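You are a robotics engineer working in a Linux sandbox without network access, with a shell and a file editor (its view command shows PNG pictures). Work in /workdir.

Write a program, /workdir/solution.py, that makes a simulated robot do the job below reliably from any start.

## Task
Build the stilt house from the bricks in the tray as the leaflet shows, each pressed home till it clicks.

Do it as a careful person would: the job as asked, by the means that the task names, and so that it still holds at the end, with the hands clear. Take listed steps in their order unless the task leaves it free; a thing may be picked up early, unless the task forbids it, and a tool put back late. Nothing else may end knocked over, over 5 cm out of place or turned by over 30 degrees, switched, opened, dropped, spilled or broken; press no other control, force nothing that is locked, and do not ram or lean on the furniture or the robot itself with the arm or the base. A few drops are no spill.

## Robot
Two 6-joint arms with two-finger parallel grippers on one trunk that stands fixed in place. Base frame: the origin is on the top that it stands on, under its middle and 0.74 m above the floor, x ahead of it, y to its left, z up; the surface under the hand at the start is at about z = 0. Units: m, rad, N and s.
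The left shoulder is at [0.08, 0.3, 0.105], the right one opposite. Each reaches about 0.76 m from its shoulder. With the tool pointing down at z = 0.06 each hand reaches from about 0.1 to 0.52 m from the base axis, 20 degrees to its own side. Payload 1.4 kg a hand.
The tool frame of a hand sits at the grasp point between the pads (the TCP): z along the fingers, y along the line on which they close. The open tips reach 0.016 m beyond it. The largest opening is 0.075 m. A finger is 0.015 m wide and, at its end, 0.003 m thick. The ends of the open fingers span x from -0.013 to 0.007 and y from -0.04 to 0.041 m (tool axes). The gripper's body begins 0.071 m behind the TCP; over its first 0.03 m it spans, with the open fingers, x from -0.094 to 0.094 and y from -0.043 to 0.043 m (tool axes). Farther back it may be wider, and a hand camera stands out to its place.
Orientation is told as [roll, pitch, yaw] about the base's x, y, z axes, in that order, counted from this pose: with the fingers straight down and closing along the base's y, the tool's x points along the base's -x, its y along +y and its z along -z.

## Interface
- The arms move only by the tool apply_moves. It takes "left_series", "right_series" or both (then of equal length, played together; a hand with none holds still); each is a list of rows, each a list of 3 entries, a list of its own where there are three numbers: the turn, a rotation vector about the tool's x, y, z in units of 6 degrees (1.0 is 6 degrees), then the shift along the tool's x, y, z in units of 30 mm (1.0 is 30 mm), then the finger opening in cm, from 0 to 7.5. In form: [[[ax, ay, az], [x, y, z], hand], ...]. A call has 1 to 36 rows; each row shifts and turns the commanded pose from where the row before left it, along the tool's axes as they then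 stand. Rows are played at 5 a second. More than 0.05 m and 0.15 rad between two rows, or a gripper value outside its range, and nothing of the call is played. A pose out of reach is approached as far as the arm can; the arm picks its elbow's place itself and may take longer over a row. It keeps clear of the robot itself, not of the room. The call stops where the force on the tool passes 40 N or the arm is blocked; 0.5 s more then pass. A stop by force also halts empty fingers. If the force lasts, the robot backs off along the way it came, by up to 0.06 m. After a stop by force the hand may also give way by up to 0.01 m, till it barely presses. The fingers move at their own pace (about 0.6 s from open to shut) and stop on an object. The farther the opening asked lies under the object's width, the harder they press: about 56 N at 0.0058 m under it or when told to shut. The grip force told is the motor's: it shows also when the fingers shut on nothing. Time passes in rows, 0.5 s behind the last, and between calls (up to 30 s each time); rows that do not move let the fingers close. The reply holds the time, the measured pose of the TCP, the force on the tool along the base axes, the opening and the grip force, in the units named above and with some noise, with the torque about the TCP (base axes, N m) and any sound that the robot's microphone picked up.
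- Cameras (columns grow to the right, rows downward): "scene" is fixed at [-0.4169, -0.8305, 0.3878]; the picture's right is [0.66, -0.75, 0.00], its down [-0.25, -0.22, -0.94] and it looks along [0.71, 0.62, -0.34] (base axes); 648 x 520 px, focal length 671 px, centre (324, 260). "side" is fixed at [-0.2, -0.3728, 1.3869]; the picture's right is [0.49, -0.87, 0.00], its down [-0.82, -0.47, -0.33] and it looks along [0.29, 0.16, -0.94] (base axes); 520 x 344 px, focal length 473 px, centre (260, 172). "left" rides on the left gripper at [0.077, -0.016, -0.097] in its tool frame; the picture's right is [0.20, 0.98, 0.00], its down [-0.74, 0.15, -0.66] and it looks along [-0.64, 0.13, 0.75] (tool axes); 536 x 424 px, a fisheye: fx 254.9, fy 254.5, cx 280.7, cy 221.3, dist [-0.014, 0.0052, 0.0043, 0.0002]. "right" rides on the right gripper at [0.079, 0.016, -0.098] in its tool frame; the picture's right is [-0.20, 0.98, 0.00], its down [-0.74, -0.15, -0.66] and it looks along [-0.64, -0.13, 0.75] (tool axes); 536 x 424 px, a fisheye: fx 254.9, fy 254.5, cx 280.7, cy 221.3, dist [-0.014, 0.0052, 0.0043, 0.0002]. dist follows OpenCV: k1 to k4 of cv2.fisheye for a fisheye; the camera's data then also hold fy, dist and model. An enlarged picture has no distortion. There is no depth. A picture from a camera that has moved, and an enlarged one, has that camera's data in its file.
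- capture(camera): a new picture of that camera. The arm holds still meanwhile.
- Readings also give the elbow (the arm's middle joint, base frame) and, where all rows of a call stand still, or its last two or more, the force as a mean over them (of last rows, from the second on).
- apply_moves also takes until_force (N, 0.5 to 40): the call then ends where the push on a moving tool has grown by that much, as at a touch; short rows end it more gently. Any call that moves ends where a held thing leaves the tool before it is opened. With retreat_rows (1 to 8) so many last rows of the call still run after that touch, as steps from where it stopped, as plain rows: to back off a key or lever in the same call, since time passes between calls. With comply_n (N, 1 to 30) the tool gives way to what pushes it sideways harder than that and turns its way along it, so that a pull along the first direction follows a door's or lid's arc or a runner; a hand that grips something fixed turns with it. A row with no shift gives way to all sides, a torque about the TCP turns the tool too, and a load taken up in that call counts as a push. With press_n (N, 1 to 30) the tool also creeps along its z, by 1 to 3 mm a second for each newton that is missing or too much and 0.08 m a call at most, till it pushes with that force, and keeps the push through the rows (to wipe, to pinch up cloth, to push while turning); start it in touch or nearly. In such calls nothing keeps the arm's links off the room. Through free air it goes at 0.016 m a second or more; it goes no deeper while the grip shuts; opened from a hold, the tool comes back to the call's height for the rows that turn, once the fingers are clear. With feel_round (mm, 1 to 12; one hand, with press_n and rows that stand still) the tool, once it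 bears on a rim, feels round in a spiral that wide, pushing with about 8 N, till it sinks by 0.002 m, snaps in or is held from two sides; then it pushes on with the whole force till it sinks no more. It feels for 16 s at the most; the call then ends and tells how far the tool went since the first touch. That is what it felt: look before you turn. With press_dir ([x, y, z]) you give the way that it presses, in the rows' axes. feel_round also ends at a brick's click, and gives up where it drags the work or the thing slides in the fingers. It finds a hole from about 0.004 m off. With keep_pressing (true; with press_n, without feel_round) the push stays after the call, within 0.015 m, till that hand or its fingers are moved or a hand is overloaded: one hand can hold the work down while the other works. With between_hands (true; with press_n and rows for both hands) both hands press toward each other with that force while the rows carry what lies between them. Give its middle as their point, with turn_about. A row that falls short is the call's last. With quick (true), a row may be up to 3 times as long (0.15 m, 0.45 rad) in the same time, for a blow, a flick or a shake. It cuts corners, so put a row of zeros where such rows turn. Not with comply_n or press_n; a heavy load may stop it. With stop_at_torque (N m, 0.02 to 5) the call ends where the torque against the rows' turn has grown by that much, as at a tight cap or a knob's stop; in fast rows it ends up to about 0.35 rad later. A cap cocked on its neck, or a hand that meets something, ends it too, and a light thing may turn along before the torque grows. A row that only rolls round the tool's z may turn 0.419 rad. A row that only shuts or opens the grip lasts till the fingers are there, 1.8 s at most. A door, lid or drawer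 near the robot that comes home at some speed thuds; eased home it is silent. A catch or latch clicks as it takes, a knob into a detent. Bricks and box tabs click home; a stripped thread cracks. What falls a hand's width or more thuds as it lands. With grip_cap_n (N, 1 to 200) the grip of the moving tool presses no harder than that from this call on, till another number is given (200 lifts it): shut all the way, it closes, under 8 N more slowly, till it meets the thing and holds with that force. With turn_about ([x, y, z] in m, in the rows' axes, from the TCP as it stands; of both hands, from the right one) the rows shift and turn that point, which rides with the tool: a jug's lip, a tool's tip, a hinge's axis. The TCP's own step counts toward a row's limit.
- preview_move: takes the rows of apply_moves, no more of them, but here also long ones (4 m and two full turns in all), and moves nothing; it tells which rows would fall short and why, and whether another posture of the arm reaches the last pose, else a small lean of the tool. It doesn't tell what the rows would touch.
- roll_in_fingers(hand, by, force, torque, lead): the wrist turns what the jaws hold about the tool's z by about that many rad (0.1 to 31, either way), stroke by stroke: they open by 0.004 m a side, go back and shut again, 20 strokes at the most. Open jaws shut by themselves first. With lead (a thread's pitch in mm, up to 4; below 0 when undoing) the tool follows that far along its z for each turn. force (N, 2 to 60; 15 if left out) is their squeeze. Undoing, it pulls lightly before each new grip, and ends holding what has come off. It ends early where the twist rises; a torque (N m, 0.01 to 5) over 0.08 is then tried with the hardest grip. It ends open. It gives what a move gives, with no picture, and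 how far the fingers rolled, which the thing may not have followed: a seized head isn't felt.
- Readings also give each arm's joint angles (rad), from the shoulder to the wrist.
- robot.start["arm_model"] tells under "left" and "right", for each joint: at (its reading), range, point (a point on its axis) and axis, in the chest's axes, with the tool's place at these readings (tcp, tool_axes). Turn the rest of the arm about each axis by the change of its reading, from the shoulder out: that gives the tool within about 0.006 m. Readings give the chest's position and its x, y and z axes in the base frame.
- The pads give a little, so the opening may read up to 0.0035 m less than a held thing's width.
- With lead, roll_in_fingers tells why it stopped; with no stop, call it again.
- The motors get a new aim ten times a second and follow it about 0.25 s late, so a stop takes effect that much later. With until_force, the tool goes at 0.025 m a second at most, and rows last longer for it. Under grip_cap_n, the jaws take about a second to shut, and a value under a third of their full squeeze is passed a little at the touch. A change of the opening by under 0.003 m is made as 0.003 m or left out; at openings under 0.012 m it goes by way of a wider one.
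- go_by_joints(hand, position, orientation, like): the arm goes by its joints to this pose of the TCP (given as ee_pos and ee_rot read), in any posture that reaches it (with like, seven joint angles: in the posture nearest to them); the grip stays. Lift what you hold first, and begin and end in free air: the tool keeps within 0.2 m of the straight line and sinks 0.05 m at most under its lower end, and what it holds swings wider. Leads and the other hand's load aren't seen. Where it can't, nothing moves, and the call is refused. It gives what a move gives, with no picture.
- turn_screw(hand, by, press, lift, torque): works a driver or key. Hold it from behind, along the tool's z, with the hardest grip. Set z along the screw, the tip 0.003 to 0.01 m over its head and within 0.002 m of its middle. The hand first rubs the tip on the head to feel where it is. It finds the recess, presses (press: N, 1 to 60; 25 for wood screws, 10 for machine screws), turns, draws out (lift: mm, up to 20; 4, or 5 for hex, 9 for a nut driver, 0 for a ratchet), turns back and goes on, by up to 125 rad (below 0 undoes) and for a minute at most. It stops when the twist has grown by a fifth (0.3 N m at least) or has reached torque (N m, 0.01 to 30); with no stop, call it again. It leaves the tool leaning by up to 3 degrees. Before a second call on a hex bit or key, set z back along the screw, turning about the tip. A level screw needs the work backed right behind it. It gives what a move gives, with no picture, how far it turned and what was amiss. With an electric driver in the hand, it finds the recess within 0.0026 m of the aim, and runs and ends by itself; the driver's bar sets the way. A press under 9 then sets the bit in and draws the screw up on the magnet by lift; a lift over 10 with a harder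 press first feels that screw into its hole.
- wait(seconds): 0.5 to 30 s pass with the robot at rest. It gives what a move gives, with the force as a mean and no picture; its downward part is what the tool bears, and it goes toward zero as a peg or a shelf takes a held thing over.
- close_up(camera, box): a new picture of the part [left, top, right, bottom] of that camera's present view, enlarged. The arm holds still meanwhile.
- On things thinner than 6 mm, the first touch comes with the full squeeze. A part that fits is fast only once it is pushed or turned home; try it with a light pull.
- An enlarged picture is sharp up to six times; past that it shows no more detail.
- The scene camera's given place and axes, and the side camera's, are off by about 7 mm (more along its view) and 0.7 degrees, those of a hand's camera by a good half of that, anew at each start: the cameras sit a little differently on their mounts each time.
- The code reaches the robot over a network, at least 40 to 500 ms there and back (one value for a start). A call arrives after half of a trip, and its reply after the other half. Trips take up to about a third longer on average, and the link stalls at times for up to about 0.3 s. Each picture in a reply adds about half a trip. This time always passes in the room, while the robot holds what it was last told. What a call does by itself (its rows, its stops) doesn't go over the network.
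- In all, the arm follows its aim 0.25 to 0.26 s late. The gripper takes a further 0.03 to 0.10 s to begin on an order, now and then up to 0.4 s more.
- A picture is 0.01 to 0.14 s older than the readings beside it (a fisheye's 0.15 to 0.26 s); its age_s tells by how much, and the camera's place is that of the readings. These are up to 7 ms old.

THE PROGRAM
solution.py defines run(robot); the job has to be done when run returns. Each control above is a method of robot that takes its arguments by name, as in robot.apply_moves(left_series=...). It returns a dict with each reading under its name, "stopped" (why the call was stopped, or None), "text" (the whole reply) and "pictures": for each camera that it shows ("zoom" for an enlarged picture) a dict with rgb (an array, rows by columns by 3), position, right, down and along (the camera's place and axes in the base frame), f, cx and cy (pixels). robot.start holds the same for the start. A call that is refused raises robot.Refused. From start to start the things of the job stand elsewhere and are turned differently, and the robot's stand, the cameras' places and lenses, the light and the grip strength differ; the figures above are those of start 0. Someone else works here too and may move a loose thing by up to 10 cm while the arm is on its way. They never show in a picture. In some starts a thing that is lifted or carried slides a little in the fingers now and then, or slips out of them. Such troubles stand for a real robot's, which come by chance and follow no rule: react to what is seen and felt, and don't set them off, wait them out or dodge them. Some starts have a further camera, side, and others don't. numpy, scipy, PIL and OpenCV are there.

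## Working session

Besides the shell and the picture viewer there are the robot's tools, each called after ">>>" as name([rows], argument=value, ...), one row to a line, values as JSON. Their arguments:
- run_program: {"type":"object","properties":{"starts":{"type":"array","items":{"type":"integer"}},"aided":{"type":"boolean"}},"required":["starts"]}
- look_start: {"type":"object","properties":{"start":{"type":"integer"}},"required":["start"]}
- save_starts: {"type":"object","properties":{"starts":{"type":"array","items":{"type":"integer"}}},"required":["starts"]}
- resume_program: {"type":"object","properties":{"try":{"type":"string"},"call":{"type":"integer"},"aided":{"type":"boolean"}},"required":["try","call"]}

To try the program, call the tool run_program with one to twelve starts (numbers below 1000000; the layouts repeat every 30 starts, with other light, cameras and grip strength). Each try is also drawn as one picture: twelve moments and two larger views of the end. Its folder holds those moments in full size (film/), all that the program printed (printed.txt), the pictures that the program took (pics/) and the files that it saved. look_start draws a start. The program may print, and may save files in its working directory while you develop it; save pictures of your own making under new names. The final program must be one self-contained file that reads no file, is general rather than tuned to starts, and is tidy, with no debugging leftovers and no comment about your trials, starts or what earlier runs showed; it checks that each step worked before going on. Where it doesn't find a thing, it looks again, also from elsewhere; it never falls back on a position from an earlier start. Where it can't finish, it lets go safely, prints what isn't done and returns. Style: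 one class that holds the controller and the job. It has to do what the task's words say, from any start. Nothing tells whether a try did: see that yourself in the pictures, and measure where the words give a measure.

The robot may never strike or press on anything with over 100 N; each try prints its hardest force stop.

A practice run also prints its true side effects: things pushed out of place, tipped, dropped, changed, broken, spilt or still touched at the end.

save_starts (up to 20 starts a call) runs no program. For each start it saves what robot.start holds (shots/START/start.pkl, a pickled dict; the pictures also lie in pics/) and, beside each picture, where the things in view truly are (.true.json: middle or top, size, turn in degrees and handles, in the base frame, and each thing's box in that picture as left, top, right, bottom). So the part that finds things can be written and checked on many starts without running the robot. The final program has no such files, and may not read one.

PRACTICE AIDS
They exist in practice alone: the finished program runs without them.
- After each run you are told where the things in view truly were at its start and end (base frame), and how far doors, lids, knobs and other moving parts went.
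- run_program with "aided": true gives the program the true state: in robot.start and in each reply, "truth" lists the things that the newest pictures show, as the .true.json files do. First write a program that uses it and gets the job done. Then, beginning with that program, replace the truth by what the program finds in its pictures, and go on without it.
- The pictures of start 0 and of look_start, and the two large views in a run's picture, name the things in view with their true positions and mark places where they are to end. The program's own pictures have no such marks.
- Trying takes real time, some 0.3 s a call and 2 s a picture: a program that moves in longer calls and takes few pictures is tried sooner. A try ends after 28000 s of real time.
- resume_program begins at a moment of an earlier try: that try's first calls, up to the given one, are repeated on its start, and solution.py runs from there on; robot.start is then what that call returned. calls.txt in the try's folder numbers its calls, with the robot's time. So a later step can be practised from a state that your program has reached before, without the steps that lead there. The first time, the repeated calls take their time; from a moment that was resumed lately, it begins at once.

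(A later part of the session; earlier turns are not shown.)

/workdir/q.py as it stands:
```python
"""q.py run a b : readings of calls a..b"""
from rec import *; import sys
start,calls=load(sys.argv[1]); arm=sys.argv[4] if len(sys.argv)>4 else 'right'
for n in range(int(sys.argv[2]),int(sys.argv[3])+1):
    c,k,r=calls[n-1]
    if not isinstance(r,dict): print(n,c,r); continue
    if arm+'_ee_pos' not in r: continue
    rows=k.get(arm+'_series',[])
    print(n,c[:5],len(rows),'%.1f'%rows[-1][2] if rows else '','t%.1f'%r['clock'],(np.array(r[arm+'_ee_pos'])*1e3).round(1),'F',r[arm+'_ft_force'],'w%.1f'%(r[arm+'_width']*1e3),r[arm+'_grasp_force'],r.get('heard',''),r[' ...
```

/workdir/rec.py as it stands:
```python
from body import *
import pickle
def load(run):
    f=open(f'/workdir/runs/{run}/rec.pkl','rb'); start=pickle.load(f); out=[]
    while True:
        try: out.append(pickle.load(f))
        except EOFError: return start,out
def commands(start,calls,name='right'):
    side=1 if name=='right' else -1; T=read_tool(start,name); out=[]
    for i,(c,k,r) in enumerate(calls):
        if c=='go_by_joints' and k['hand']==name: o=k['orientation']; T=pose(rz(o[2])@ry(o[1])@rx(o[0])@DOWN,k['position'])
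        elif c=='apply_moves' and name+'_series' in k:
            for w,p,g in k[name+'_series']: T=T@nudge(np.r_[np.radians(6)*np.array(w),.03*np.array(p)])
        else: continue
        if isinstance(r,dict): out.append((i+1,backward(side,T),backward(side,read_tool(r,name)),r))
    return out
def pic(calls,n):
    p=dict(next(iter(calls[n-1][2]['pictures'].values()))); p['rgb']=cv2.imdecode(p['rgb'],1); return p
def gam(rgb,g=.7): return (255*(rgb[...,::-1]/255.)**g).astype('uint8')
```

>>> run_program(starts=[142,145,147,148,139,126])

```text
start 142: the program ran to its end; ended at 640 s after 405 calls; force stops 2, the hardest at 40 N; side effects: house is still touched; house is still touched; picture: runs/028_start142/film.png
truly, at the start (base frame, m): green base plate middle [0.282, -0.195, 0.009], turned 171.0 degrees; brown two-by-two brick middle [0.396, -0.57, 0.012], turned -178.0 degrees; brown two-by-two brick middle [0.305, -0.573, 0.012], turned -156.0 degrees; brown two-by-two brick middle [0.302, 0.0, 0.016], turned 88.0 degrees; brown two-by-two brick middle [0.3, -0.322, 0.016], turned 92.0 degrees; beige three-by-six building plate middle [0.367, -0.442, 0.009], turned 92.0 degrees; beige three-by-six building plate middle [0.37, 0.121, 0.009], turned -89.0 degrees; white one-by-four window frame middle [0.233, 0.046, 0.025], turned -88.0 degrees; white one-by-four window frame middle [0.437, -0.339, 0.025], turned 106.0 degrees; yellow one-by-four window frame middle [0.303, 0.083, 0.025], turned 45.0 degrees; yellow one-by-four window frame middle [0.376, 0.241, 0.021], turned -159.0 degrees; red three-by-four sloped brick middle [0.368, -0.337, 0.016], turned -177.0 degrees; red three-by-four sloped brick middle [0.417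, 0.013, 0.016], turned 68.0 degrees; black two-by-four building plate middle [0.24, -0.492, 0.009], turned 155.0 degrees; grey two-by-two sloped brick middle [0.239, -0.318, 0.016], turned 91.0 degrees; blue two-by-two brick middle [0.302, 0.157, 0.016], turned -94.0 degrees
truly, at the end (base frame, m): green base plate middle [0.19, -0.428, 0.109], turned 33.0 degrees; brown two-by-two brick middle [0.155, -0.436, 0.12], turned 125.0 degrees; brown two-by-two brick middle [0.191, -0.487, 0.107], turned 125.0 degrees; brown two-by-two brick middle [0.208, -0.401, 0.13], turned -147.0 degrees; brown two-by-two brick middle [0.244, -0.452, 0.118], turned 33.0 degrees; beige three-by-six building plate middle [0.219, -0.434, 0.135], turned 125.0 degrees; beige three-by-six building plate middle [0.179, -0.46, 0.129], turned 125.0 degrees; white one-by-four window frame middle [0.233, 0.046, 0.025], turned -88.0 degrees; white one-by-four window frame middle [0.437, -0.339, 0.025], turned 106.0 degrees; yellow one-by-four window frame middle [0.303, 0.083, 0.025], turned 45.0 degrees; yellow one-by-four window frame middle [0.376, 0.241, 0.021], turned -159.0 degrees; red three-by-four sloped brick middle [0.368, -0.337, 0.016], turned -177.0 degrees; red three-by-four sloped brick middle [0.417, 0.013, 0.016], turned 68.0 degrees; black two-by-four building plate middle [0.24, -0.492, 0.009], turned 155.0 degrees; grey two-by-two sloped brick middle [0.239, -0.318, 0.016], turned 91.0 degrees; blue two-by-two brick middle [0.302, 0.157, 0.016], turned -94.0 degrees
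Not built in: beige, white, white, yellow, yellow, red, red, black, grey, blue

start 145: the program ran to its end; ended at 849 s after 608 calls; force stops 0; side effects: none; picture: runs/028_start145/film.png
truly, at the start (base frame, m): green base plate middle [0.281, -0.337, 0.009], turned -102.0 degrees; brown two-by-two brick middle [0.253, -0.623, 0.016], turned 92.0 degrees; brown two-by-two brick middle [0.189, -0.529, 0.016], turned -92.0 degrees; brown two-by-two brick middle [0.378, -0.179, 0.016], turned -81.0 degrees; brown two-by-two brick middle [0.384, -0.585, 0.016], turned 67.0 degrees; beige three-by-six building plate middle [0.317, -0.592, 0.009], turned 92.0 degrees; beige three-by-six building plate middle [0.324, -0.072, 0.009], turned 177.0 degrees; white one-by-four window frame middle [-0.012, -0.114, 0.021], turned 168.0 degrees; white one-by-four window frame middle [0.338, -0.736, 0.021], turned 179.0 degrees; yellow one-by-four window frame middle [0.223, -0.109, 0.025], turned -158.0 degrees; yellow one-by-four window frame middle [0.181, -0.012, 0.025], turned 87.0 degrees; red three-by-four sloped brick middle [0.326, -0.465, 0.016], turned -85.0 degrees; red three-by-four sloped brick middle [0.272, -0.175, 0.016], turned -78.0 degrees; black two-by-four building plate middle [0.052, -0.614, 0.005], turned -69.0 degrees; grey two-by-two sloped brick middle [0.382, -0.66, 0.016], turned -29.0 degrees; blue two-by-two brick middle [0.283, 0.078, 0.012], turned -86.0 degrees
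truly, at the end (base frame, m): green base plate middle [0.282, -0.333, 0.009], turned -104.0 degrees; brown two-by-two brick middle [0.262, -0.279, 0.022], turned 166.0 degrees; brown two-by-two brick middle [0.324, -0.294, 0.022], turned -104.0 degrees; brown two-by-two brick middle [0.247, -0.341, 0.022], turned 166.0 degrees; brown two-by-two brick middle [0.309, -0.356, 0.022], turned 76.0 degrees; beige three-by-six building plate middle [0.309, -0.323, 0.035], turned -104.0 degrees; beige three-by-six building plate middle [0.262, -0.312, 0.035], turned -104.0 degrees; white one-by-four window frame middle [0.284, -0.325, 0.058], turned 166.0 degrees; white one-by-four window frame middle [0.295, -0.278, 0.057], turned 166.0 degrees; yellow one-by-four window frame middle [0.223, -0.109, 0.025], turned -158.0 degrees; yellow one-by-four window frame middle [0.251, -0.292, 0.057], turned 76.0 degrees; red three-by-four sloped brick middle [0.326, -0.465, 0.016], turned -85.0 degrees; red three-by-four sloped brick middle [0.33, -0.015, 0.016], turned -138.0 degrees; black two-by-four building plate middle [0.052, -0.614, 0.005], turned -69.0 degrees; grey two-by-two sloped brick middle [0.382, -0.66, 0.016], turned -29.0 degrees; blue two-by-two brick middle [0.283, 0.078, 0.012], turned -86.0 degrees
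Not built in: yellow, red, red, black, grey, blue

start 147: the program ran to its end; ended at 1346 s after 790 calls; force stops 0; side effects: none; picture: runs/028_start147/film.png
truly, at the start (base frame, m): green base plate middle [0.351, -0.097, 0.009], turned -25.0 degrees; brown two-by-two brick middle [0.303, -0.373, 0.016], turned 92.0 degrees; brown two-by-two brick middle [0.292, -0.317, 0.016], turned -121.0 degrees; brown two-by-two brick middle [0.345, 0.265, 0.016], turned -149.0 degrees; brown two-by-two brick middle [0.3, -0.222, 0.016], turned 92.0 degrees; beige three-by-six building plate middle [0.367, -0.342, 0.009], turned 92.0 degrees; beige three-by-six building plate middle [0.433, 0.102, 0.009], turned 90.0 degrees; white one-by-four window frame middle [0.065, 0.137, 0.021], turned 83.0 degrees; white one-by-four window frame middle [0.438, -0.275, 0.025], turned -69.0 degrees; yellow one-by-four window frame middle [0.366, 0.333, 0.021], turned 91.0 degrees; yellow one-by-four window frame middle [0.271, 0.34, 0.021], turned 71.0 degrees; red three-by-four sloped brick middle [0.368, -0.237, 0.016], turned -177.0 degrees; red three-by-four sloped brick middle [0.352, 0.168, 0.016], turned 7.0 degrees; black two-by-four building plate middle [0.24, -0.357, 0.009], turned 88.0 degrees; grey two-by-two sloped brick middle [0.239, -0.218, 0.016], turned 91.0 degrees; blue two-by-two brick middle [0.282, 0.244, 0.016], turned 11.0 degrees
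truly, at the end (base frame, m): green base plate middle [0.351, -0.096, 0.009], turned -25.0 degrees; brown two-by-two brick middle [0.381, -0.145, 0.022], turned 155.0 degrees; brown two-by-two brick middle [0.35, -0.06, 0.022], turned -25.0 degrees; brown two-by-two brick middle [0.323, -0.118, 0.022], turned -115.0 degrees; brown two-by-two brick middle [0.408, -0.087, 0.022], turned 155.0 degrees; beige three-by-six building plate middle [0.376, -0.081, 0.035], turned 155.0 degrees; beige three-by-six building plate middle [0.356, -0.124, 0.035], turned 155.0 degrees; white one-by-four window frame middle [0.358, -0.099, 0.057], turned 65.0 degrees; white one-by-four window frame middle [0.402, -0.119, 0.057], turned 65.0 degrees; yellow one-by-four window frame middle [0.363, -0.146, 0.057], turned 155.0 degrees; yellow one-by-four window frame middle [0.397, -0.073, 0.057], turned 155.0 degrees; red three-by-four sloped brick middle [0.39, -0.088, 0.086], turned 65.0 degrees; red three-by-four sloped brick middle [0.37, -0.131, 0.086], turned -115.0 degrees; black two-by-four building plate middle [0.38, -0.109, 0.099], turned 155.0 degrees; grey two-by-two sloped brick middle [0.308, -0.076, 0.022], turned 155.0 degrees; blue two-by-two brick middle [0.288, -0.119, 0.022], turned -115.0 degrees
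The house is built.

start 148: the program ran to its end; ended at 988 s after 637 calls; force stops 0; side effects: none; picture: runs/028_start148/film.png
truly, at the start (base frame, m): green base plate middle [0.364, -0.194, 0.009], turned 127.0 degrees; brown two-by-two brick middle [0.293, -0.339, 0.016], turned -99.0 degrees; brown two-by-two brick middle [0.181, -0.439, 0.012], turned 90.0 degrees; brown two-by-two brick middle [0.281, 0.232, 0.012], turned -120.0 degrees; brown two-by-two brick middle [0.427, -0.368, 0.016], turned -7.0 degrees; beige three-by-six building plate middle [0.398, -0.457, 0.009], turned -16.0 degrees; beige three-by-six building plate middle [0.397, 0.122, 0.009], turned 170.0 degrees; white one-by-four window frame middle [0.091, 0.059, 0.021], turned -175.0 degrees; white one-by-four window frame middle [0.271, -0.517, 0.025], turned -11.0 degrees; yellow one-by-four window frame middle [0.296, 0.017, 0.025], turned 36.0 degrees; yellow one-by-four window frame middle [0.408, 0.24, 0.021], turned -19.0 degrees; red three-by-four sloped brick middle [0.368, -0.337, 0.016], turned -177.0 degrees; red three-by-four sloped brick middle [0.368, 0.012, 0.016], turned 3.0 degrees; black two-by-four building plate middle [0.24, -0.457, 0.009], turned 88.0 degrees; grey two-by-two sloped brick middle [0.239, -0.318, 0.016], turned 91.0 degrees; blue two-by-two brick middle [0.261, 0.12, 0.016], turned -159.0 degrees
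truly, at the end (base frame, m): green base plate middle [0.366, -0.192, 0.009], turned 128.0 degrees; brown two-by-two brick middle [0.421, -0.21, 0.022], turned -142.0 degrees; brown two-by-two brick middle [0.381, -0.16, 0.022], turned 128.0 degrees; brown two-by-two brick middle [0.331, -0.2, 0.022], turned -142.0 degrees; brown two-by-two brick middle [0.37, -0.25, 0.022], turned 38.0 degrees; beige three-by-six building plate middle [0.395, -0.19, 0.035], turned -52.0 degrees; beige three-by-six building plate middle [0.357, -0.22, 0.035], turned -52.0 degrees; white one-by-four window frame middle [0.371, -0.199, 0.057], turned -142.0 degrees; white one-by-four window frame middle [0.4, -0.236, 0.057], turned 38.0 degrees; yellow one-by-four window frame middle [0.417, -0.193, 0.057], turned -52.0 degrees; yellow one-by-four window frame middle [0.354, -0.242, 0.057], turned 128.0 degrees; red three-by-four sloped brick middle [0.367, -0.232, 0.086], turned -142.0 degrees; red three-by-four sloped brick middle [0.405, -0.203, 0.086], turned 38.0 degrees; black two-by-four building plate middle [0.386, -0.218, 0.099], turned 128.0 degrees; grey two-by-two sloped brick middle [0.336, -0.155, 0.022], turned 128.0 degrees; blue two-by-two brick middle [0.299, -0.184, 0.022], turned 128.0 degrees
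The house is built.

start 139: the program ran to its end; ended at 996 s after 665 calls; force stops 0; side effects: none; picture: runs/028_start139/film.png
truly, at the start (base frame, m): green base plate middle [0.272, -0.288, 0.009], turned 20.0 degrees; brown two-by-two brick middle [0.255, -0.546, 0.016], turned 92.0 degrees; brown two-by-two brick middle [0.199, -0.413, 0.016], turned 142.0 degrees; brown two-by-two brick middle [0.245, -0.025, 0.016], turned -70.0 degrees; brown two-by-two brick middle [0.299, -0.417, 0.016], turned -106.0 degrees; beige three-by-six building plate middle [0.319, -0.516, 0.009], turned 92.0 degrees; beige three-by-six building plate middle [0.363, 0.049, 0.009], turned -80.0 degrees; white one-by-four window frame middle [0.089, 0.057, 0.021], turned -126.0 degrees; white one-by-four window frame middle [0.247, -0.469, 0.025], turned -90.0 degrees; yellow one-by-four window frame middle [0.305, 0.173, 0.008], turned 133.0 degrees; yellow one-by-four window frame middle [0.217, 0.041, 0.025], turned -51.0 degrees; red three-by-four sloped brick middle [0.387, -0.562, 0.016], turned -179.0 degrees; red three-by-four sloped brick middle [0.322, -0.062, 0.016], turned 3.0 degrees; black two-by-four building plate middle [0.192, -0.531, 0.009], turned 88.0 degrees; grey two-by-two sloped brick middle [0.393, -0.456, 0.016], turned -98.0 degrees; blue two-by-two brick middle [0.285, 0.04, 0.016], turned -65.0 degrees
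truly, at the end (base frame, m): green base plate middle [0.273, -0.291, 0.009], turned 21.0 degrees; brown two-by-two brick middle [0.297, -0.265, 0.022], turned -159.0 degrees; brown two-by-two brick middle [0.32, -0.324, 0.022], turned -159.0 degrees; brown two-by-two brick middle [0.237, -0.287, 0.022], turned 111.0 degrees; brown two-by-two brick middle [0.26, -0.347, 0.022], turned -69.0 degrees; beige three-by-six building plate middle [0.301, -0.297, 0.035], turned 111.0 degrees; beige three-by-six building plate middle [0.256, -0.314, 0.035], turned 111.0 degrees; white one-by-four window frame middle [0.276, -0.298, 0.057], turned -159.0 degrees; white one-by-four window frame middle [0.293, -0.343, 0.057], turned 21.0 degrees; yellow one-by-four window frame middle [0.247, -0.335, 0.057], turned -69.0 degrees; yellow one-by-four window frame middle [0.322, -0.307, 0.057], turned 111.0 degrees; red three-by-four sloped brick middle [0.262, -0.329, 0.086], turned -159.0 degrees; red three-by-four sloped brick middle [0.307, -0.312, 0.086], turned 21.0 degrees; black two-by-four building plate middle [0.284, -0.321, 0.099], turned 111.0 degrees; grey two-by-two sloped brick middle [0.256, -0.246, 0.022], turned 111.0 degrees; blue two-by-two brick middle [0.211, -0.263, 0.022], turned 21.0 degrees
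The house is built.

start 126: the program ran to its end; ended at 957 s after 513 calls; force stops 0; side effects: none; picture: runs/028_start126/film.png
truly, at the start (base frame, m): green base plate middle [0.378, -0.122, 0.009], turned 78.0 degrees; brown two-by-two brick middle [0.303, -0.423, 0.016], turned 92.0 degrees; brown two-by-two brick middle [0.388, -0.518, 0.012], turned -175.0 degrees; brown two-by-two brick middle [0.401, 0.278, 0.012], turned 130.0 degrees; brown two-by-two brick middle [0.3, -0.272, 0.016], turned 92.0 degrees; beige three-by-six building plate middle [0.367, -0.392, 0.009], turned 92.0 degrees; beige three-by-six building plate middle [0.4, 0.191, 0.009], turned 46.0 degrees; white one-by-four window frame middle [0.08, 0.107, 0.021], turned 76.0 degrees; white one-by-four window frame middle [0.426, -0.419, 0.025], turned 93.0 degrees; yellow one-by-four window frame middle [0.306, 0.194, 0.025], turned 128.0 degrees; yellow one-by-four window frame middle [0.231, 0.188, 0.025], turned 87.0 degrees; red three-by-four sloped brick middle [0.395, -0.284, 0.016], turned -111.0 degrees; red three-by-four sloped brick middle [0.399, 0.057, 0.016], turned 119.0 degrees; black two-by-four building plate middle [0.24, -0.407, 0.009], turned 88.0 degrees; grey two-by-two sloped brick middle [0.227, -0.274, 0.016], turned 25.0 degrees; blue two-by-two brick middle [0.29, 0.041, 0.016], turned -15.0 degrees
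truly, at the end (base frame, m): green base plate middle [0.304, -0.333, 0.017], turned 98.0 degrees; brown two-by-two brick middle [0.356, -0.359, 0.025], turned -172.0 degrees; brown two-by-two brick middle [0.284, -0.305, 0.033], turned -82.0 degrees; brown two-by-two brick middle [0.293, -0.368, 0.027], turned 98.0 degrees; brown two-by-two brick middle [0.347, -0.296, 0.032], turned -172.0 degrees; beige three-by-six building plate middle [0.317, -0.31, 0.044], turned -172.0 degrees; beige three-by-six building plate middle [0.324, -0.357, 0.04], turned 8.0 degrees; white one-by-four window frame middle [0.313, -0.337, 0.064], turned 98.0 degrees; white one-by-four window frame middle [0.361, -0.33, 0.064], turned -82.0 degrees; yellow one-by-four window frame middle [0.306, 0.194, 0.025], turned 128.0 degrees; yellow one-by-four window frame middle [0.231, 0.188, 0.025], turned 87.0 degrees; red three-by-four sloped brick middle [0.397, -0.284, 0.016], turned -110.0 degrees; red three-by-four sloped brick middle [0.399, 0.057, 0.016], turned 119.0 degrees; black two-by-four building plate middle [0.238, -0.435, 0.009], turned 80.0 degrees; grey two-by-two sloped brick middle [0.223, -0.278, 0.016], turned 15.0 degrees; blue two-by-two brick middle [0.29, 0.041, 0.016], turned -15.0 degrees
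Not built in: white, yellow, yellow, red, red, black, grey, blue
```

```bash
cd /workdir; for r in 028_start142 028_start126 028_start145; do echo == $r; python3 lv.py $r 0 1500 330; done
```

```text
== 028_start142
118 brown 0: | (-1.2,6.2 -3)-1.7f8 (-1.1,0.1 1)0.0f10 (-0.1,-0.0 -1)-1.1f7 P6*c SET brown 1 -0.3
143 brown 0: | (-6.1,1.2 -1)-0.6f10 (0.4,-0.8 4)0.1f10 (0.1,0.3 -2)-1.1f7 P6 P12*c SET brown 1 -0.1
169 brown 0: | (6.0,-1.6 1)0.0f11 (-0.1,-0.4 -1)-1.2f7 P6 P12*c SET brown 1 0.3
192 brown 0: | (-5.6,1.0 -2)-0.5f9 (-0.1,0.1 -0)-1.2f8 P6 P12*c SET brown 1 0.2
217 beige 0: | (1.8,-6.1 -3)-0.5f7 (2.0,0.1 -1)0.0f8 (0.4,-0.1 0)-0.9f7 P6 P12 P18*c SET beige 1 0.1
243 beige False: TROUBLE the beige part can't
253 beige False:
270 beige 0: | (-4.1,-1.7 2)-0.4f10 (-1.4,-0.4 -1)-0.1f11 (-0.5,0.1 -4)-0.9f8 P6 P12 TROUBLE the right arm was TROUBLE the house can't be TROUBLE the house can't be TROUBLE the house can't be TROUBLE the house can't be TROUBLE the house can't be TROUBLE the house can't be TROUBLE the house can't be TROUBLE the house can't be TROUBLE the house can't be TROUBLE the house can't be TROUBLE the house can't be
== 028_start126
115 brown 0: | (0.6,4.7 0)-1.6f10 (0.1,-0.2 -3)-4.2f9 P6 SET brown 1 0.1
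139 brown 0: | (5.1,0.1 2)-0.7f9 (1.2,-0.3 -1)-0.2f11 (0.0,0.3 -5)-1.3f9 P6 P12*c SET brown 1 0.4
165 brown 0: TROUBLE the brown part isn't
185 brown 0: | (-0.5,5.0 -0)-1.1f9 (0.8,-0.8 -1)-0.1f11 (0.1,0.0 1)-1.4f7 P6 P12=-4.1 P18=-4.1~~~*c SET brown 1 0.5
224 brown False:
239 brown 0: | (-1.1,-5.5 1)-0.0f10 (-0.4,-1.5 2)-0.1f11 (0.1,0.1 -2)-1.5f9 P6 P12*c SET brown 1 0.8
266 beige 0: | (4.3,4.6 4)0.4f10 (0.2,0.1 -2)-1.0f11 P6 P12 P18=-1.7 P24*c SET beige 1 0.6
292 beige False:
308 beige 0: | (-3.9,-3.4 3)-0.1f10 (0.0,0.1 -3)-0.6f9 P6 P12 P18*c SET beige 1 0.4
333 white 0: | (-3.8,-1.4 2)0.7f6 (0.1,1.3 -3)-0.0f4 (-1.6,-0.0 3)0.0f5 (0.0,-0.1 -5)-1.3f4 P6 P12*c SET white 1 0.5
361 white 0: | (-3.9,4.6 2)0.7f10 (-0.1,-1.2 -1)-0.2f10 (0.1,0.6 -2)3.1f12 (0.1,0.5 -5)0.6f12 (0.1,0.6 -4)0.7f14 (0.1,0.6 -4)0.7f15 TROUBLE the house isn't where TROUBLE the house can't be TROUBLE the house can't be TROUBLE the house can't be TROUBLE the house can't be TROUBLE the house can't be TROUBLE the house can't be TROUBLE the house can't be TROUBLE the house can't be TROUBLE the house can't be TROUBLE the hou
== 028_start145
116 brown 0: TROUBLE the brown part has
129 brown 0: | (2.0,5.6 -1)0.1f9 (-1.5,-0.4 -2)-0.2f8 (0.4,-0.2 -4)-1.2f6 P6 P12=-4.2 P18=-4.1~*c SET brown 1 0.2
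160 brown 0: | (-6.2,-3.8 -2)0.0f8 (0.8,-0.6 -2)-0.2f9 (0.2,0.1 2)-1.4f7 P6 P12=-4.3 P18=-4.3~~*c SET brown 1 0.3
191 brown 0: | (-4.2,-7.0 4)-0.2f8 (0.4,0.9 -1)0.0f10 (1.2,1.0 -3)-0.0f9 (0.0,-0.4 -1)-1.2f6 P6 P12=-4.1 P18=-4.1~*c SET brown 1 0.1
222 brown 14: | (4.5,6.3 -8)-0.8f9 (-1.6,0.0 3)-0.1f12 (0.9,-0.4 -5)-0.0f11 (-1.7,-0.7 -0)0.0f10 (0.8,0.5 -4)-0.1f13 (-1.1,-1.0 0)-0.0f10 (-1.1,-0.7 2)-0.0f10 (1.7,-0.5 -2)-0.0f12 (0.0,0.1 2)-1.3f8 P6 P12*c SET brown 1 -0.3
260 beige 0: | (2.9,5.1 -3)-0.3f8 (-1.1,2.6 -4)-0.3f10 (-0.2,0.0 0)-1.1f8 P6 P12 P18*c SET beige 1 0.2
288 beige 0: | (-0.7,2.4 -1)-0.1f11 (0.1,-1.4 -7)2.3f12 (0.3,-0.0 -7)-0.7f9 P6 P12 P18*c SET beige 1 0.1
316 white False:
332 white 0: | (-5.6,-3.3 4)0.0f9 (-0.5,0.2 1)-1.4f7 P6 P12*c SET white 1 0.3
357 white False:
388 white False:
419 white 0: | (7.9,1.7 -3)1.6f11 (-0.2,-0.4 4)-0.1f8 P6 P12=-0.3=-1.9 P6 P12=-4.4 P18=-4.4~~~~ P24=-5.0~*c SET white 1 0.2
459 yellow 14: | (-1.5,7.8 -6)-1.1f10 (0.5,0.9 -4)-0.1f10 (0.0,0.8 3)0.1f10 (0.1,0.8 -2)-0.1f11 (0.2,0.8 3)0.0f10 (-0.9,0.7 1)-0.0f11 (-0.4,0.8 2)0.0f9 (0.4,0.7 3)0.1f10 (-0.7,0.3 10)-1.0f7 P6 P12=-3.9 P18=-3.9~*c SET yellow 1 -0.3
501 yellow False:
534 yellow False:
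549 yellow False:
578 yellow False:
607 yellow False:
```

```bash
cd /workdir && for r in 028_start147 028_start148 028_start139; do echo == $r; python3 lv.py $r 0 1500 300; done
```

```text
== 028_start147
120 brown 0: | (-5.2,0.4 -0)-1.8f8 (0.1,0.8 4)-0.2f10 (-0.2,0.6 -3)-0.1f10 (-0.7,0.1 -6)0.1f11 (0.1,-0.1 -4)-1.4f9 P6 P12*c SET brown 1 0.3
150 brown 0: | (0.1,6.0 0)-1.0f9 (-0.3,-0.1 -6)-1.2f8 P6 P12=-4.1 P18*c SET brown 1 0.3
175 brown 0: | (0.6,5.6 2)-1.2f9 (0.9,0.3 3)-0.1f10 (-0.1,0.2 -6)-1.3f10 P6 P12*c SET brown 1 1.0
200 brown False:
215 brown 14: | (-5.6,1.4 -0)0.6f11 (0.3,0.0 -5)-1.5f10 P6 P12*c SET brown 1 1.0
241 beige 0: | (1.2,5.6 6)-0.1f10 (-2.0,-0.8 -4)0.2f11 (1.2,-0.2 -2)0.0f9 (0.1,0.1 -3)-1.0f10 P6 P12 P18=-4.0 P24=-4.5~*c SET beige 1 0.5
274 beige False:
290 beige 0: TROUBLE the beige part isn't
309 beige 0: TROUBLE the beige part isn't
327 beige False:
342 beige 0: | (1.0,6.0 4)0.3f11 (-0.9,0.3 -4)0.2f10 (0.2,-0.2 -4)-0.9f9 P6 P12 P18=-3.7 P24=-3.8~~*c SET beige 1 0.1
375 white 0: | (-2.8,-1.3 -2)-0.0f3 (0.1,-0.1 -5)-0.9f4 P6 P12*c SET white 1 0.2
401 white False:
416 white 14: | (-5.9,1.9 0)0.0f11 (-0.5,-0.5 -8)0.1f12 (0.1,0.4 6)-1.6f10 P6 P12=-4.1 P18=-4.1~*c SET white 1 0.3
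446 yellow False:
461 yellow 14: | (0.3,-3.7 3)0.2f10 (-0.8,-0.1 3)-0.3f12 (-0.5,-1.1 2)-0.1f11 (0.6,-1.1 2)-1.6f10 P6 P12=-3.1 P18=-3.3~~~~ P24=-4.4~~~*c~*c SET yellow 1 0.2
502 yellow False:
517 yellow 14: | (0.5,5.0 5)-0.1f11 (0.1,0.4 -3)-1.3f9 P6 P12=-4.0 P18*c SET yellow 1 -0.1
543 red False:
561 red 14: | (2.2,-1.9 -6)-1.8f11 (-1.1,1.2 2)0.3f10 (0.1,-0.2 1)-0.2f11 P6 P12 P18=-1.2 P24*c SET red 1 -0.5
590 red False:
605 red 14: TROUBLE the red part has
618 red False:
634 red 14: | (5.9,-1.1 -3)-0.8f11 (0.1,-0.1 1)-1.3f11 P6 P12 P18*c SET red 1 -0.7
661 black 0: | (0.1,5.8 -2)1.2f6 (0.0,-0.1 1)-0.0f5 P6 P12 P18=-0.2=0.2 (0.7,-0.2 -0)0.1f5 (0.2,0.1 -5)-0.3f5 P6 P12 P18=-0.3=-1.2 P6 P12 P18*c SET black 1 -1.4
707 grey False:
721 grey 27: | (4.4,0.2 7)-0.2f10 (0.8,-0.2 -4)-1.4f10 P6 P12*c SET grey 1 0.8
745 blue False:
760 blue 27: | (0.8,-4.1 5)-0.4f11 (1.2,-0.4 -1)0.2f12 (0.3,-0.4 -3)-2.7f10 P6 P12=-3.7 P18*c SET blue 1 0.6
== 028_start148
119 brown 0: | (-5.2,0.9 5)-0.6f9 (-1.0,1.0 -1)-0.1f10 (0.1,0.1 -2)-1.3f8 P6 P12*c SET brown 1 0.0
146 brown 14: | (-7.1,-0.2 -4)-0.4f10 (-0.1,-0.0 4)-1.4f8 P6*c SET brown 1 -0.1
169 brown 0: | (-5.9,3.2 4)-0.8f9 (1.1,-1.3 0)-0.0f10 (-0.3,-0.0 -1)-1.3f8 P6 P12*c SET brown 1 0.9
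196 brown False:
211 brown 0: | (-5.7,-0.1 -2)0.5f9 (-0.9,0.9 2)0.0f8 (0.7,-0.6 5)-0.2f10 (-0.4,1.3 -5)-0.0f9 (-1.2,-0.8 -1)0.1f8 (-1.3,-0.8 -2)0.0f9 (2.1,-1.2 -3)-0.0f9 (-0.3,0.1 -1)-1.4f9 P6 P12*c SET brown 1 1.2
248 beige 0: | (1.5,6.7 5)3.5f11 (0.1,-1.0 -1)0.1f10 (-0.0,0.1 -3)-0.0f10 P6 P12 P18=-0.1=-0.0 P6 P12 P18=-0.1=0.0 (-0.4,0.3 -1)-0.1f8 P6 P12 P18=-0.2=-0.2 (-0.8,-0.4 1)-0.1f10 (-0.2,1.0 1)0.1f8 (0.8,0.9 -3)-0.0f8 (0.5,-0.8 1)-0.2f10 (0.7,-1.0 3)-0.1f10 | (0.6,5.8 3)-3.4f8 (0.2,-0.2 -2)-0.9f9 P6 P12
319 beige False:
334 beige 0: | (-0.9,-5.7 4)-0.1f11 (-0.3,0.2 -1)-1.0f10 P6 P12 P18*c SET beige 1 0.1
360 white 0: | (-2.8,-0.3 1)0.0f13 (-0.6,0.8 1)-0.2f10 (-1.2,0.6 -3)0.1f12 (0.5,-0.2 -3)-1.6f11 P6 P12*c SET white 1 0.3
387 white 0: | (-6.9,0.2 0)0.6f12 (0.3,0.0 -1)-1.6f9 P6 P12=-4.2 P18=-4.3~*c SET white 1 0.3
417 yellow 14: | (1.1,3.7 9)-1.0f11 (-1.4,-0.1 -7)-0.1f11 (-0.1,-0.5 -7)-1.9f9 P6 P12*c SET yellow 1 -0.5
443 yellow False:
458 yellow 14: | (-0.8,-6.3 7)-1.3f10 (-0.2,-0.5 -0)-0.1f8 P6 P12=-0.1=-1.4 P6 P12*c SET yellow 1 0.1
488 red 14: | (-4.9,0.2 -0)-0.7f10 (-0.6,-0.8 -3)0.0f10 (-2.1,-0.4 -3)0.0f11 (0.1,0.1 -1)-1.5f10 P6 P12 P18=-4.1 P24*c SET red 1 -0.6
519 red 0: | (4.8,0.7 1)-0.6f8 (1.1,0.9 0)-0.2f11 (0.7,-1.1 2)-0.1f8 (0.6,-0.1 -11)-0.9f9 P6 P12 P18=-1.6 P24=-4.1~*c SET red 1 -0.1
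552 black 0: | (2.4,4.1 4)-0.9f9 (-0.8,0.1 -5)-0.3f11 (0.5,-0.0 1)-1.2f10 P6 P12 P18=-4.2 P24=-4.6~~*c SET black 1 -1.4
585 grey 27: | (4.6,1.6 10)0.1f10 (0.1,-0.1 -2)-1.3f8 P6 P12*c SET grey 1 0.6
610 blue 27: | (-4.7,-3.7 11)0.1f11 (-0.8,2.9 -3)-0.3f7 (-0.8,0.0 2)-1.5f11 P6 P12*c SET blue 1 0.4
== 028_start139
122 brown 0: | (-3.0,4.3 2)-1.3f6 (0.1,0.1 -4)-1.1f7 P6 P12*c SET brown 1 0.2
145 brown 0: | (5.1,2.4 3)-0.4f8 (0.8,0.2 -8)-0.0f8 (-1.1,-0.4 1)0.1f8 (-0.4,-0.4 1)-0.0f8 (0.2,0.4 -3)-1.1f6 P6 P12*c SET brown 1 0.2
174 brown 0: | (0.6,6.7 -3)-0.7f8 (-0.8,0.6 3)0.1f9 (-0.1,-1.5 0)-0.0f10 (0.0,0.2 -0)-1.1f6 P6 P12*c SET brown 1 0.3
202 brown 0: | (5.6,-1.2 2)0.0f9 (-0.1,-0.4 -1)-1.4f6 P6 P12=-4.2 P18=-4.2~*c SET brown 1 1.1
231 beige 0: | (1.7,5.8 4)0.3f8 (-0.8,-0.6 -1)-0.2f9 (-0.9,-0.3 -2)-0.2f10 (0.2,-0.1 -1)-0.7f7 P6 P12 P18=-1.5 P24*c SET beige 1 0.3
263 beige 0: TROUBLE the beige part isn't
282 beige 0: | (-0.9,-5.8 -0)0.2f8 (0.5,-0.3 4)0.2f8 (-2.4,2.8 -13)2.2f12 (-0.3,0.0 -6)-0.8f8 P6 P12 P18=-2.7 P24*c SET beige 1 0.0
313 white 0: | (5.0,-3.0 1)-0.1f8 (0.5,-0.2 -3)-1.0f6 P6 P12*c SET white 1 0.1
336 white False: TROUBLE the white part can't
347 white False:
363 white 0: | (-6.0,1.5 -1)-0.2f8 (-0.2,0.6 2)-0.1f7 (-0.9,-1.0 -2)0.0f9 (0.0,-0.8 -0)0.0f10 (-0.9,-0.8 -5)0.1f8 (0.9,-0.3 1)-0.0f7 (1.1,0.1 3)-0.1f8 (-0.4,0.2 -2)-1.1f7 P6 P12*c SET white 1 0.2
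398 yellow 14: | (0.4,3.4 9)-0.6f11 (1.5,0.2 -2)-0.1f12 (0.2,1.1 -3)-0.1f12 (0.5,0.4 -5)-0.0f11 (-0.0,-0.3 -5)-1.7f9 P6 P12=-4.2 P18=-4.6~*c SET yellow 1 -0.0
432 yellow False:
449 yellow 14: | (-1.0,-6.7 4)-1.1f8 (-0.2,-0.8 1)-0.2f10 (-0.3,0.2 -4)-1.3f9 P6 P12=-3.9 P18*c SET yellow 1 0.2
481 red 0: | (-4.1,3.4 0)-1.4f9 (-0.9,-0.0 -2)-1.4f7 P6 P12 P18=-4.2 P24=-4.4~~~*c SET red 1 -0.5
513 red False:
530 red 0: | (5.1,-0.7 -2)-0.7f8 (0.7,0.6 3)0.2f8 (0.3,-0.3 1)-0.9f7 P6 P12 P18=-4.1 P24=-4.2~*c SET red 1 -0.1
561 black 0: | (-2.9,-4.0 -2)-1.0f7 (0.1,0.2 3)-1.2f9 P6 P12 P18=-3.8 P24=-4.1~~~~*c SET black 1 -1.4
593 grey False:
609 grey 27: | (3.3,4.6 4)0.1f10 (0.5,0.9 3)-0.1f8 (-0.2,0.0 1)-1.6f9 P6*c SET grey 1 0.8
634 blue 0: | (4.1,0.2 -3)-2.3f6 (0.3,-0.3 -3)-1.7f9 P6 P12=-4.7 P18=-4.8~*c SET blue 1 -0.9
```

```bash
cd /workdir && awk '$1>=282 && $1<=300' runs/028_start142/log.txt | cut -c1-210; python3 q.py 028_start142 288 300 | cut -c1-260; echo; awk '$1>=372 && $1<=400' runs/028_start126/log.txt | cut -c1-210; python3 q.py 028_start126 376 392 | cut -c1-200
```

```text
 282  423  34    held 0.48 [ -0.29   1.46 -10.89   0.24  -0.16  -0.67]
 282  423  34    measure 0.48 off [-8.29 -2.01  0.38 -5.72 -4.27 28.23] level 23.7 F1 house [ 6.32  1.5   0.4  -0.35]
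 283  426  34    rehearse [-7.23 -1.02  0.08  0.27 -0.3   1.08]
 284  426  34    measure 0.47 off [ 5.14  0.1  -0.76 -1.7  -1.69  8.48] level 3.9 F2 house [ 0.55 -1.77  0.99 -0.57]
 286  429  34    measure 0.47 off [ 4.03 10.26  1.71 -4.09 -1.66  4.56] level -0.4 F10 house [-1.55  0.46 -0.31 -0.26]
 288  432  34    measure 0.48 off [ 2.29  8.52 -1.2  -1.38 -0.43  4.83] level -0.1 F11 house [ 0.58 -0.11  0.28 -0.11]
 290  435  34    measure 0.49 off [-4.37  9.59 -3.52 -0.48  0.09  4.  ] level -0.9 F8 house [ 3.58 -0.05 -0.67  0.28]
 291  437  34    push 6 None [1.3, 1.3, 13.0] [0.01, -0.02, 0.01] tilt [ 0.94  5.81  3.41 -0.37  0.39 -2.14]
 292  438  34    push 12 None [1.1, 1.6, 18.6] [0.02, -0.08, 0.04] tilt [ 0.95  5.79  3.41 -0.19  0.85 -1.44]
 293  440  34 TROUBLE the right arm was stopped stopped in row 4 (right hand): the force on the tool passed its limit at 40 N (the readings are from after the stop); the commanded pose is now the measured one c
 298  445  35    house 0.13 [  -1.16    0.63 -787.6     2.65   20.51   -1.5 ]
289 apply 10 0.0 t435.0 [ 308.6 -181.9   53.5] F [-0.1, 0.8, 8.0] w40.2 58.9   
291 apply 4 0.0 t436.8 [ 308.4 -181.9   53. ] F [1.3, 1.3, 13.0] w40.2 59.2   
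292 apply 4 0.0 t438.3 [ 307.9 -182.    52.3] F [1.1, 1.6, 18.6] w40.2 58.8   
293 apply 4 0.0 t439.7 [ 308.4 -182.5   50.7] F [0.1, 0.2, 2.7] w40.2 59.1 click stopped in row 4 (right hand): the force on the tool passed its limit at 40 N (the readings are from after the stop); the commanded pose is now the measured one 
294 go_by 0  t440.5 [ 308.4 -182.7   50.9] F [-0.1, -0.8, 0.3] w40.2 59.0   
295 apply 5 0.0 t442.2 [ 307.4 -183.4   79.5] F [1.3, 0.2, -2.8] w40.2 59.0   
296 apply 11 0.0 t445.1 [ 292.9 -204.5  137.7] F [-0.5, 0.0, -3.3] w40.2 58.7   
299 apply 11 0.0 t449.4 [ 256.8 -224.1  194.2] F [2.2, 1.1, 0.3] w40.2 59.4   

 374  668  37    held 0.50 [ 0.05 10.14 -1.16  0.64  0.23  0.32]
 374  668  37    measure 0.46 off [-10.48  11.4   -1.42  -7.88   1.27  23.08] level 18.3 F1 house [-2.81 -0.45 -0.17  1.34]
 375  672  37    rehearse [ 3.5   3.24 -1.58  1.29 -0.16 -0.15]
 376  672  37    measure 0.44 off [ 3.71  1.09 -2.11 -1.83  0.02 10.33] level 5.8 F1 house [ 4.42 -1.39 -1.44 -1.23]
 378  675  37    measure 0.44 off [ 3.51 -0.26  2.37 -3.87  4.63  5.24] level 0.7 F10 house [-0.31  0.02  0.45 -0.56]
 380  679  38    measure 0.44 off [-2.54 -3.99 -1.39 -0.11 -1.18  4.39] level -0.2 F10 house [ 0.06 -0.14 -0.12  0.21]
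 382  683  38    measure 0.44 off [ -1.81 -10.48  -1.75   0.11   0.58   7.82] level 3.1 F12 house [ 3.17  0.28  0.16 -0.31]
 384  686  38    measure 0.44 off [ 3.41 -9.99 -4.84  0.12  0.53  5.36] level 0.6 F12 house [9.87 1.66 0.28 0.16]
 386  690  38    measure 0.44 off [-3.72 -6.96 -3.97  0.12  0.59  5.32] level 0.7 F14 house [ 9.1   0.53  0.4  -0.23]
 388  694  38    measure 0.44 off [-6.45 -7.35 -3.53  0.14  0.57  5.33] level 0.7 F15 house [ 5.7  -0.08  0.41  0.07]
 390  696  38    held 0.50 [  4.02 -22.03  -2.66   0.05   0.18   6.16]
 390  696  39 TROUBLE the house isn't where it was None None
 393  700  40    house 0.12 [  -2.17   -0.21 -785.49  -39.49   47.73   13.98]
 396  705  42    house 0.10 [-1.34  1.1  23.87 18.48 24.82  6.77]
 399  711  46    house 0.10 [   0.09    4.95 2936.58  -30.06  -24.88    1.15]
 399  711  46 TROUBLE the house can't be found None None
377 apply 11 0.0 t675.4 [ 381.2 -120.    82. ] F [4.2, 0.3, 10.3] w62.7 56.5   
379 apply 11 0.0 t679.0 [ 386.7 -117.2   82. ] F [4.4, 0.6, 10.4] w62.7 55.8   
381 apply 11 0.0 t682.7 [ 385.1 -117.1   85.1] F [4.3, 0.2, 11.9] w62.7 54.6   
383 apply 11 0.0 t686.3 [ 385.4 -118.8   82.3] F [3.3, -1.7, 11.8] w62.7 54.9   
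385 apply 11 0.0 t690.0 [ 385.6 -119.    82.3] F [4.2, 0.2, 14.0] w62.7 55.6   
387 apply 12 0.0 t693.8 [ 385.8 -119.    82.1] F [4.1, 2.1, 14.6] w62.7 55.4   
389 apply 4 0.0 t696.1 [ 381.5 -124.9  100.1] F [-0.1, -0.1, -4.1] w62.7 55.3   
391 apply 9 0.0 t700.0 [ 358.6 -152.3  140.2] F [3.6, 1.1, 0.5] w62.7 55.0   
```

```bash
cd /workdir && awk '$1>=500' runs/028_start145/log.txt | cut -c1-230 | head -70
```

```text
 501  693  58    inspect 0.46 0.43 [ 1.04 -2.62 -1.87  0.15 -0.2  -0.25] house [-10.75  -1.8    1.05   0.09]
 501  693  58 SET yellow 1 -0.3
 501  693  58 STEP 10
 501  693  59 PLAN yellow False
 505  700  59       blob beige [306. 375.   8.] size 0.32 spread 0.035 ('0.14', np.float64(1.0), array([1.  , 0.03]))
 506  700  59       blob white [115. 407.  27.] size 0.57 spread -0.014 ('0.15', np.float64(1.0), array([0.75, 0.03]))
 509  704  60       blob blue [271.  89.  16.] size 0.73 spread 0.004 ('0.32', np.float64(1.0), array([1.  , 0.78]))
 514  709  61       blob blue [287.  71.  16.] size 0.83 spread 0.002 ('0.46', np.float64(1.0), array([1.  , 0.84]))
 517  712  61       blob white [316. 469.  27.] size 0.34 spread -0.008 ('0.31', np.float64(1.0), array([1., 0.]))
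 518  712  61       blob white [376.  63.  27.] size 0.30 spread -0.002 ('0.14', np.float64(1.0), array([0.34, 0.76]))
 521  716  62       blob white [265. 613.  27.] size 0.36 spread -0.008 ('0.17', np.float64(1.0), array([1., 0.]))
 534  732  63 parts [('yellow', 219, -119, 0.35, 1), ('red', 336, -463, 0.56, 1), ('black', 59, -614, 0.55, 1), ('red', 277, -169, 0.59, 1), ('yellow', 224, -104, 0.54, 1), ('grey', 394, -664, 0.41, 1), ('white', 501, -525, 0.44, 
 534  732  65 PLAN yellow ('red', 'right', array([331.4 ,  -5.76]), array([ 276.66, -168.68]), np.float64(-1.1), 'lean 0')
 537  740  65       blob white [ 444. -179.   27.] size 0.78 spread 0.029 ('0.18', np.float64(1.0), array([0.86, 0.2 ]))
 538  740  65    locate 0.55 [ 0.32  0.12  3.65 -1.05  0.13  0.73]
 540  742  65    locate 0.52 [0.42 0.   0.37 0.64 0.11 0.08]
 541  745  65    rehearse [ 8.09 -3.64  2.29 -0.69 -0.97 -1.11]
 542  748  65    at grip [ 3.49 -4.97 -2.97 -0.48 -1.23 -0.2 ]
 543  750  65    width 63.0 of 63.6 52.5
 546  754  66    held 0.41 [ 0.87 -5.99  0.77 -0.52 -0.55  0.03]
 549  760  67 PLAN yellow None
 561  779  68       blob blue [271.  38.  16.] size 0.35 spread -0.002 ('0.37', np.float64(1.0), array([1.  , 0.79]))
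 561  779  68       blob grey [115. 264.  16.] size 0.39 spread -0.004 ('0.30', np.float64(1.0), array([0.59, 0.85]))
 564  786  68       blob white [ 29. 440.  27.] size 0.64 spread -0.016 ('0.14', np.float64(1.0), array([1.  , 0.32]))
 565  786  69       blob white [124. 609.  27.] size 0.41 spread -0.006 ('0.14', np.float64(1.0), array([1.  , 0.52]))
 578  810  70 parts [('yellow', 219, -119, 0.35, 1), ('red', 336, -463, 0.56, 1), ('black', 59, -614, 0.55, 1), ('yellow', 224, -104, 0.54, 1), ('grey', 394, -664, 0.41, 1), ('white', 501, -525, 0.44, 1), ('blue', 287, 70, 0.46, 1
 578  810  71 PLAN yellow None
 582  814  71       blob white [113. 405.  27.] size 0.45 spread -0.016 ('0.32', np.float64(1.0), array([0.71, 0.04]))
 591  826  72       blob white [316. 471.  27.] size 0.33 spread -0.009 ('0.31', np.float64(1.0), array([1., 0.]))
 594  829  73       blob white [264. 610.  27.] size 0.35 spread -0.010 ('0.17', np.float64(1.0), array([1., 0.]))
 607  846  74 parts [('yellow', 219, -119, 0.35, 1), ('red', 336, -463, 0.56, 1), ('black', 59, -614, 0.55, 1), ('yellow', 224, -104, 0.54, 1), ('grey', 394, -664, 0.41, 1), ('white', 501, -525, 0.44, 1), ('blue', 287, 70, 0.46, 1
 607  846  75 PLAN yellow None
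 608  849  75 END
```

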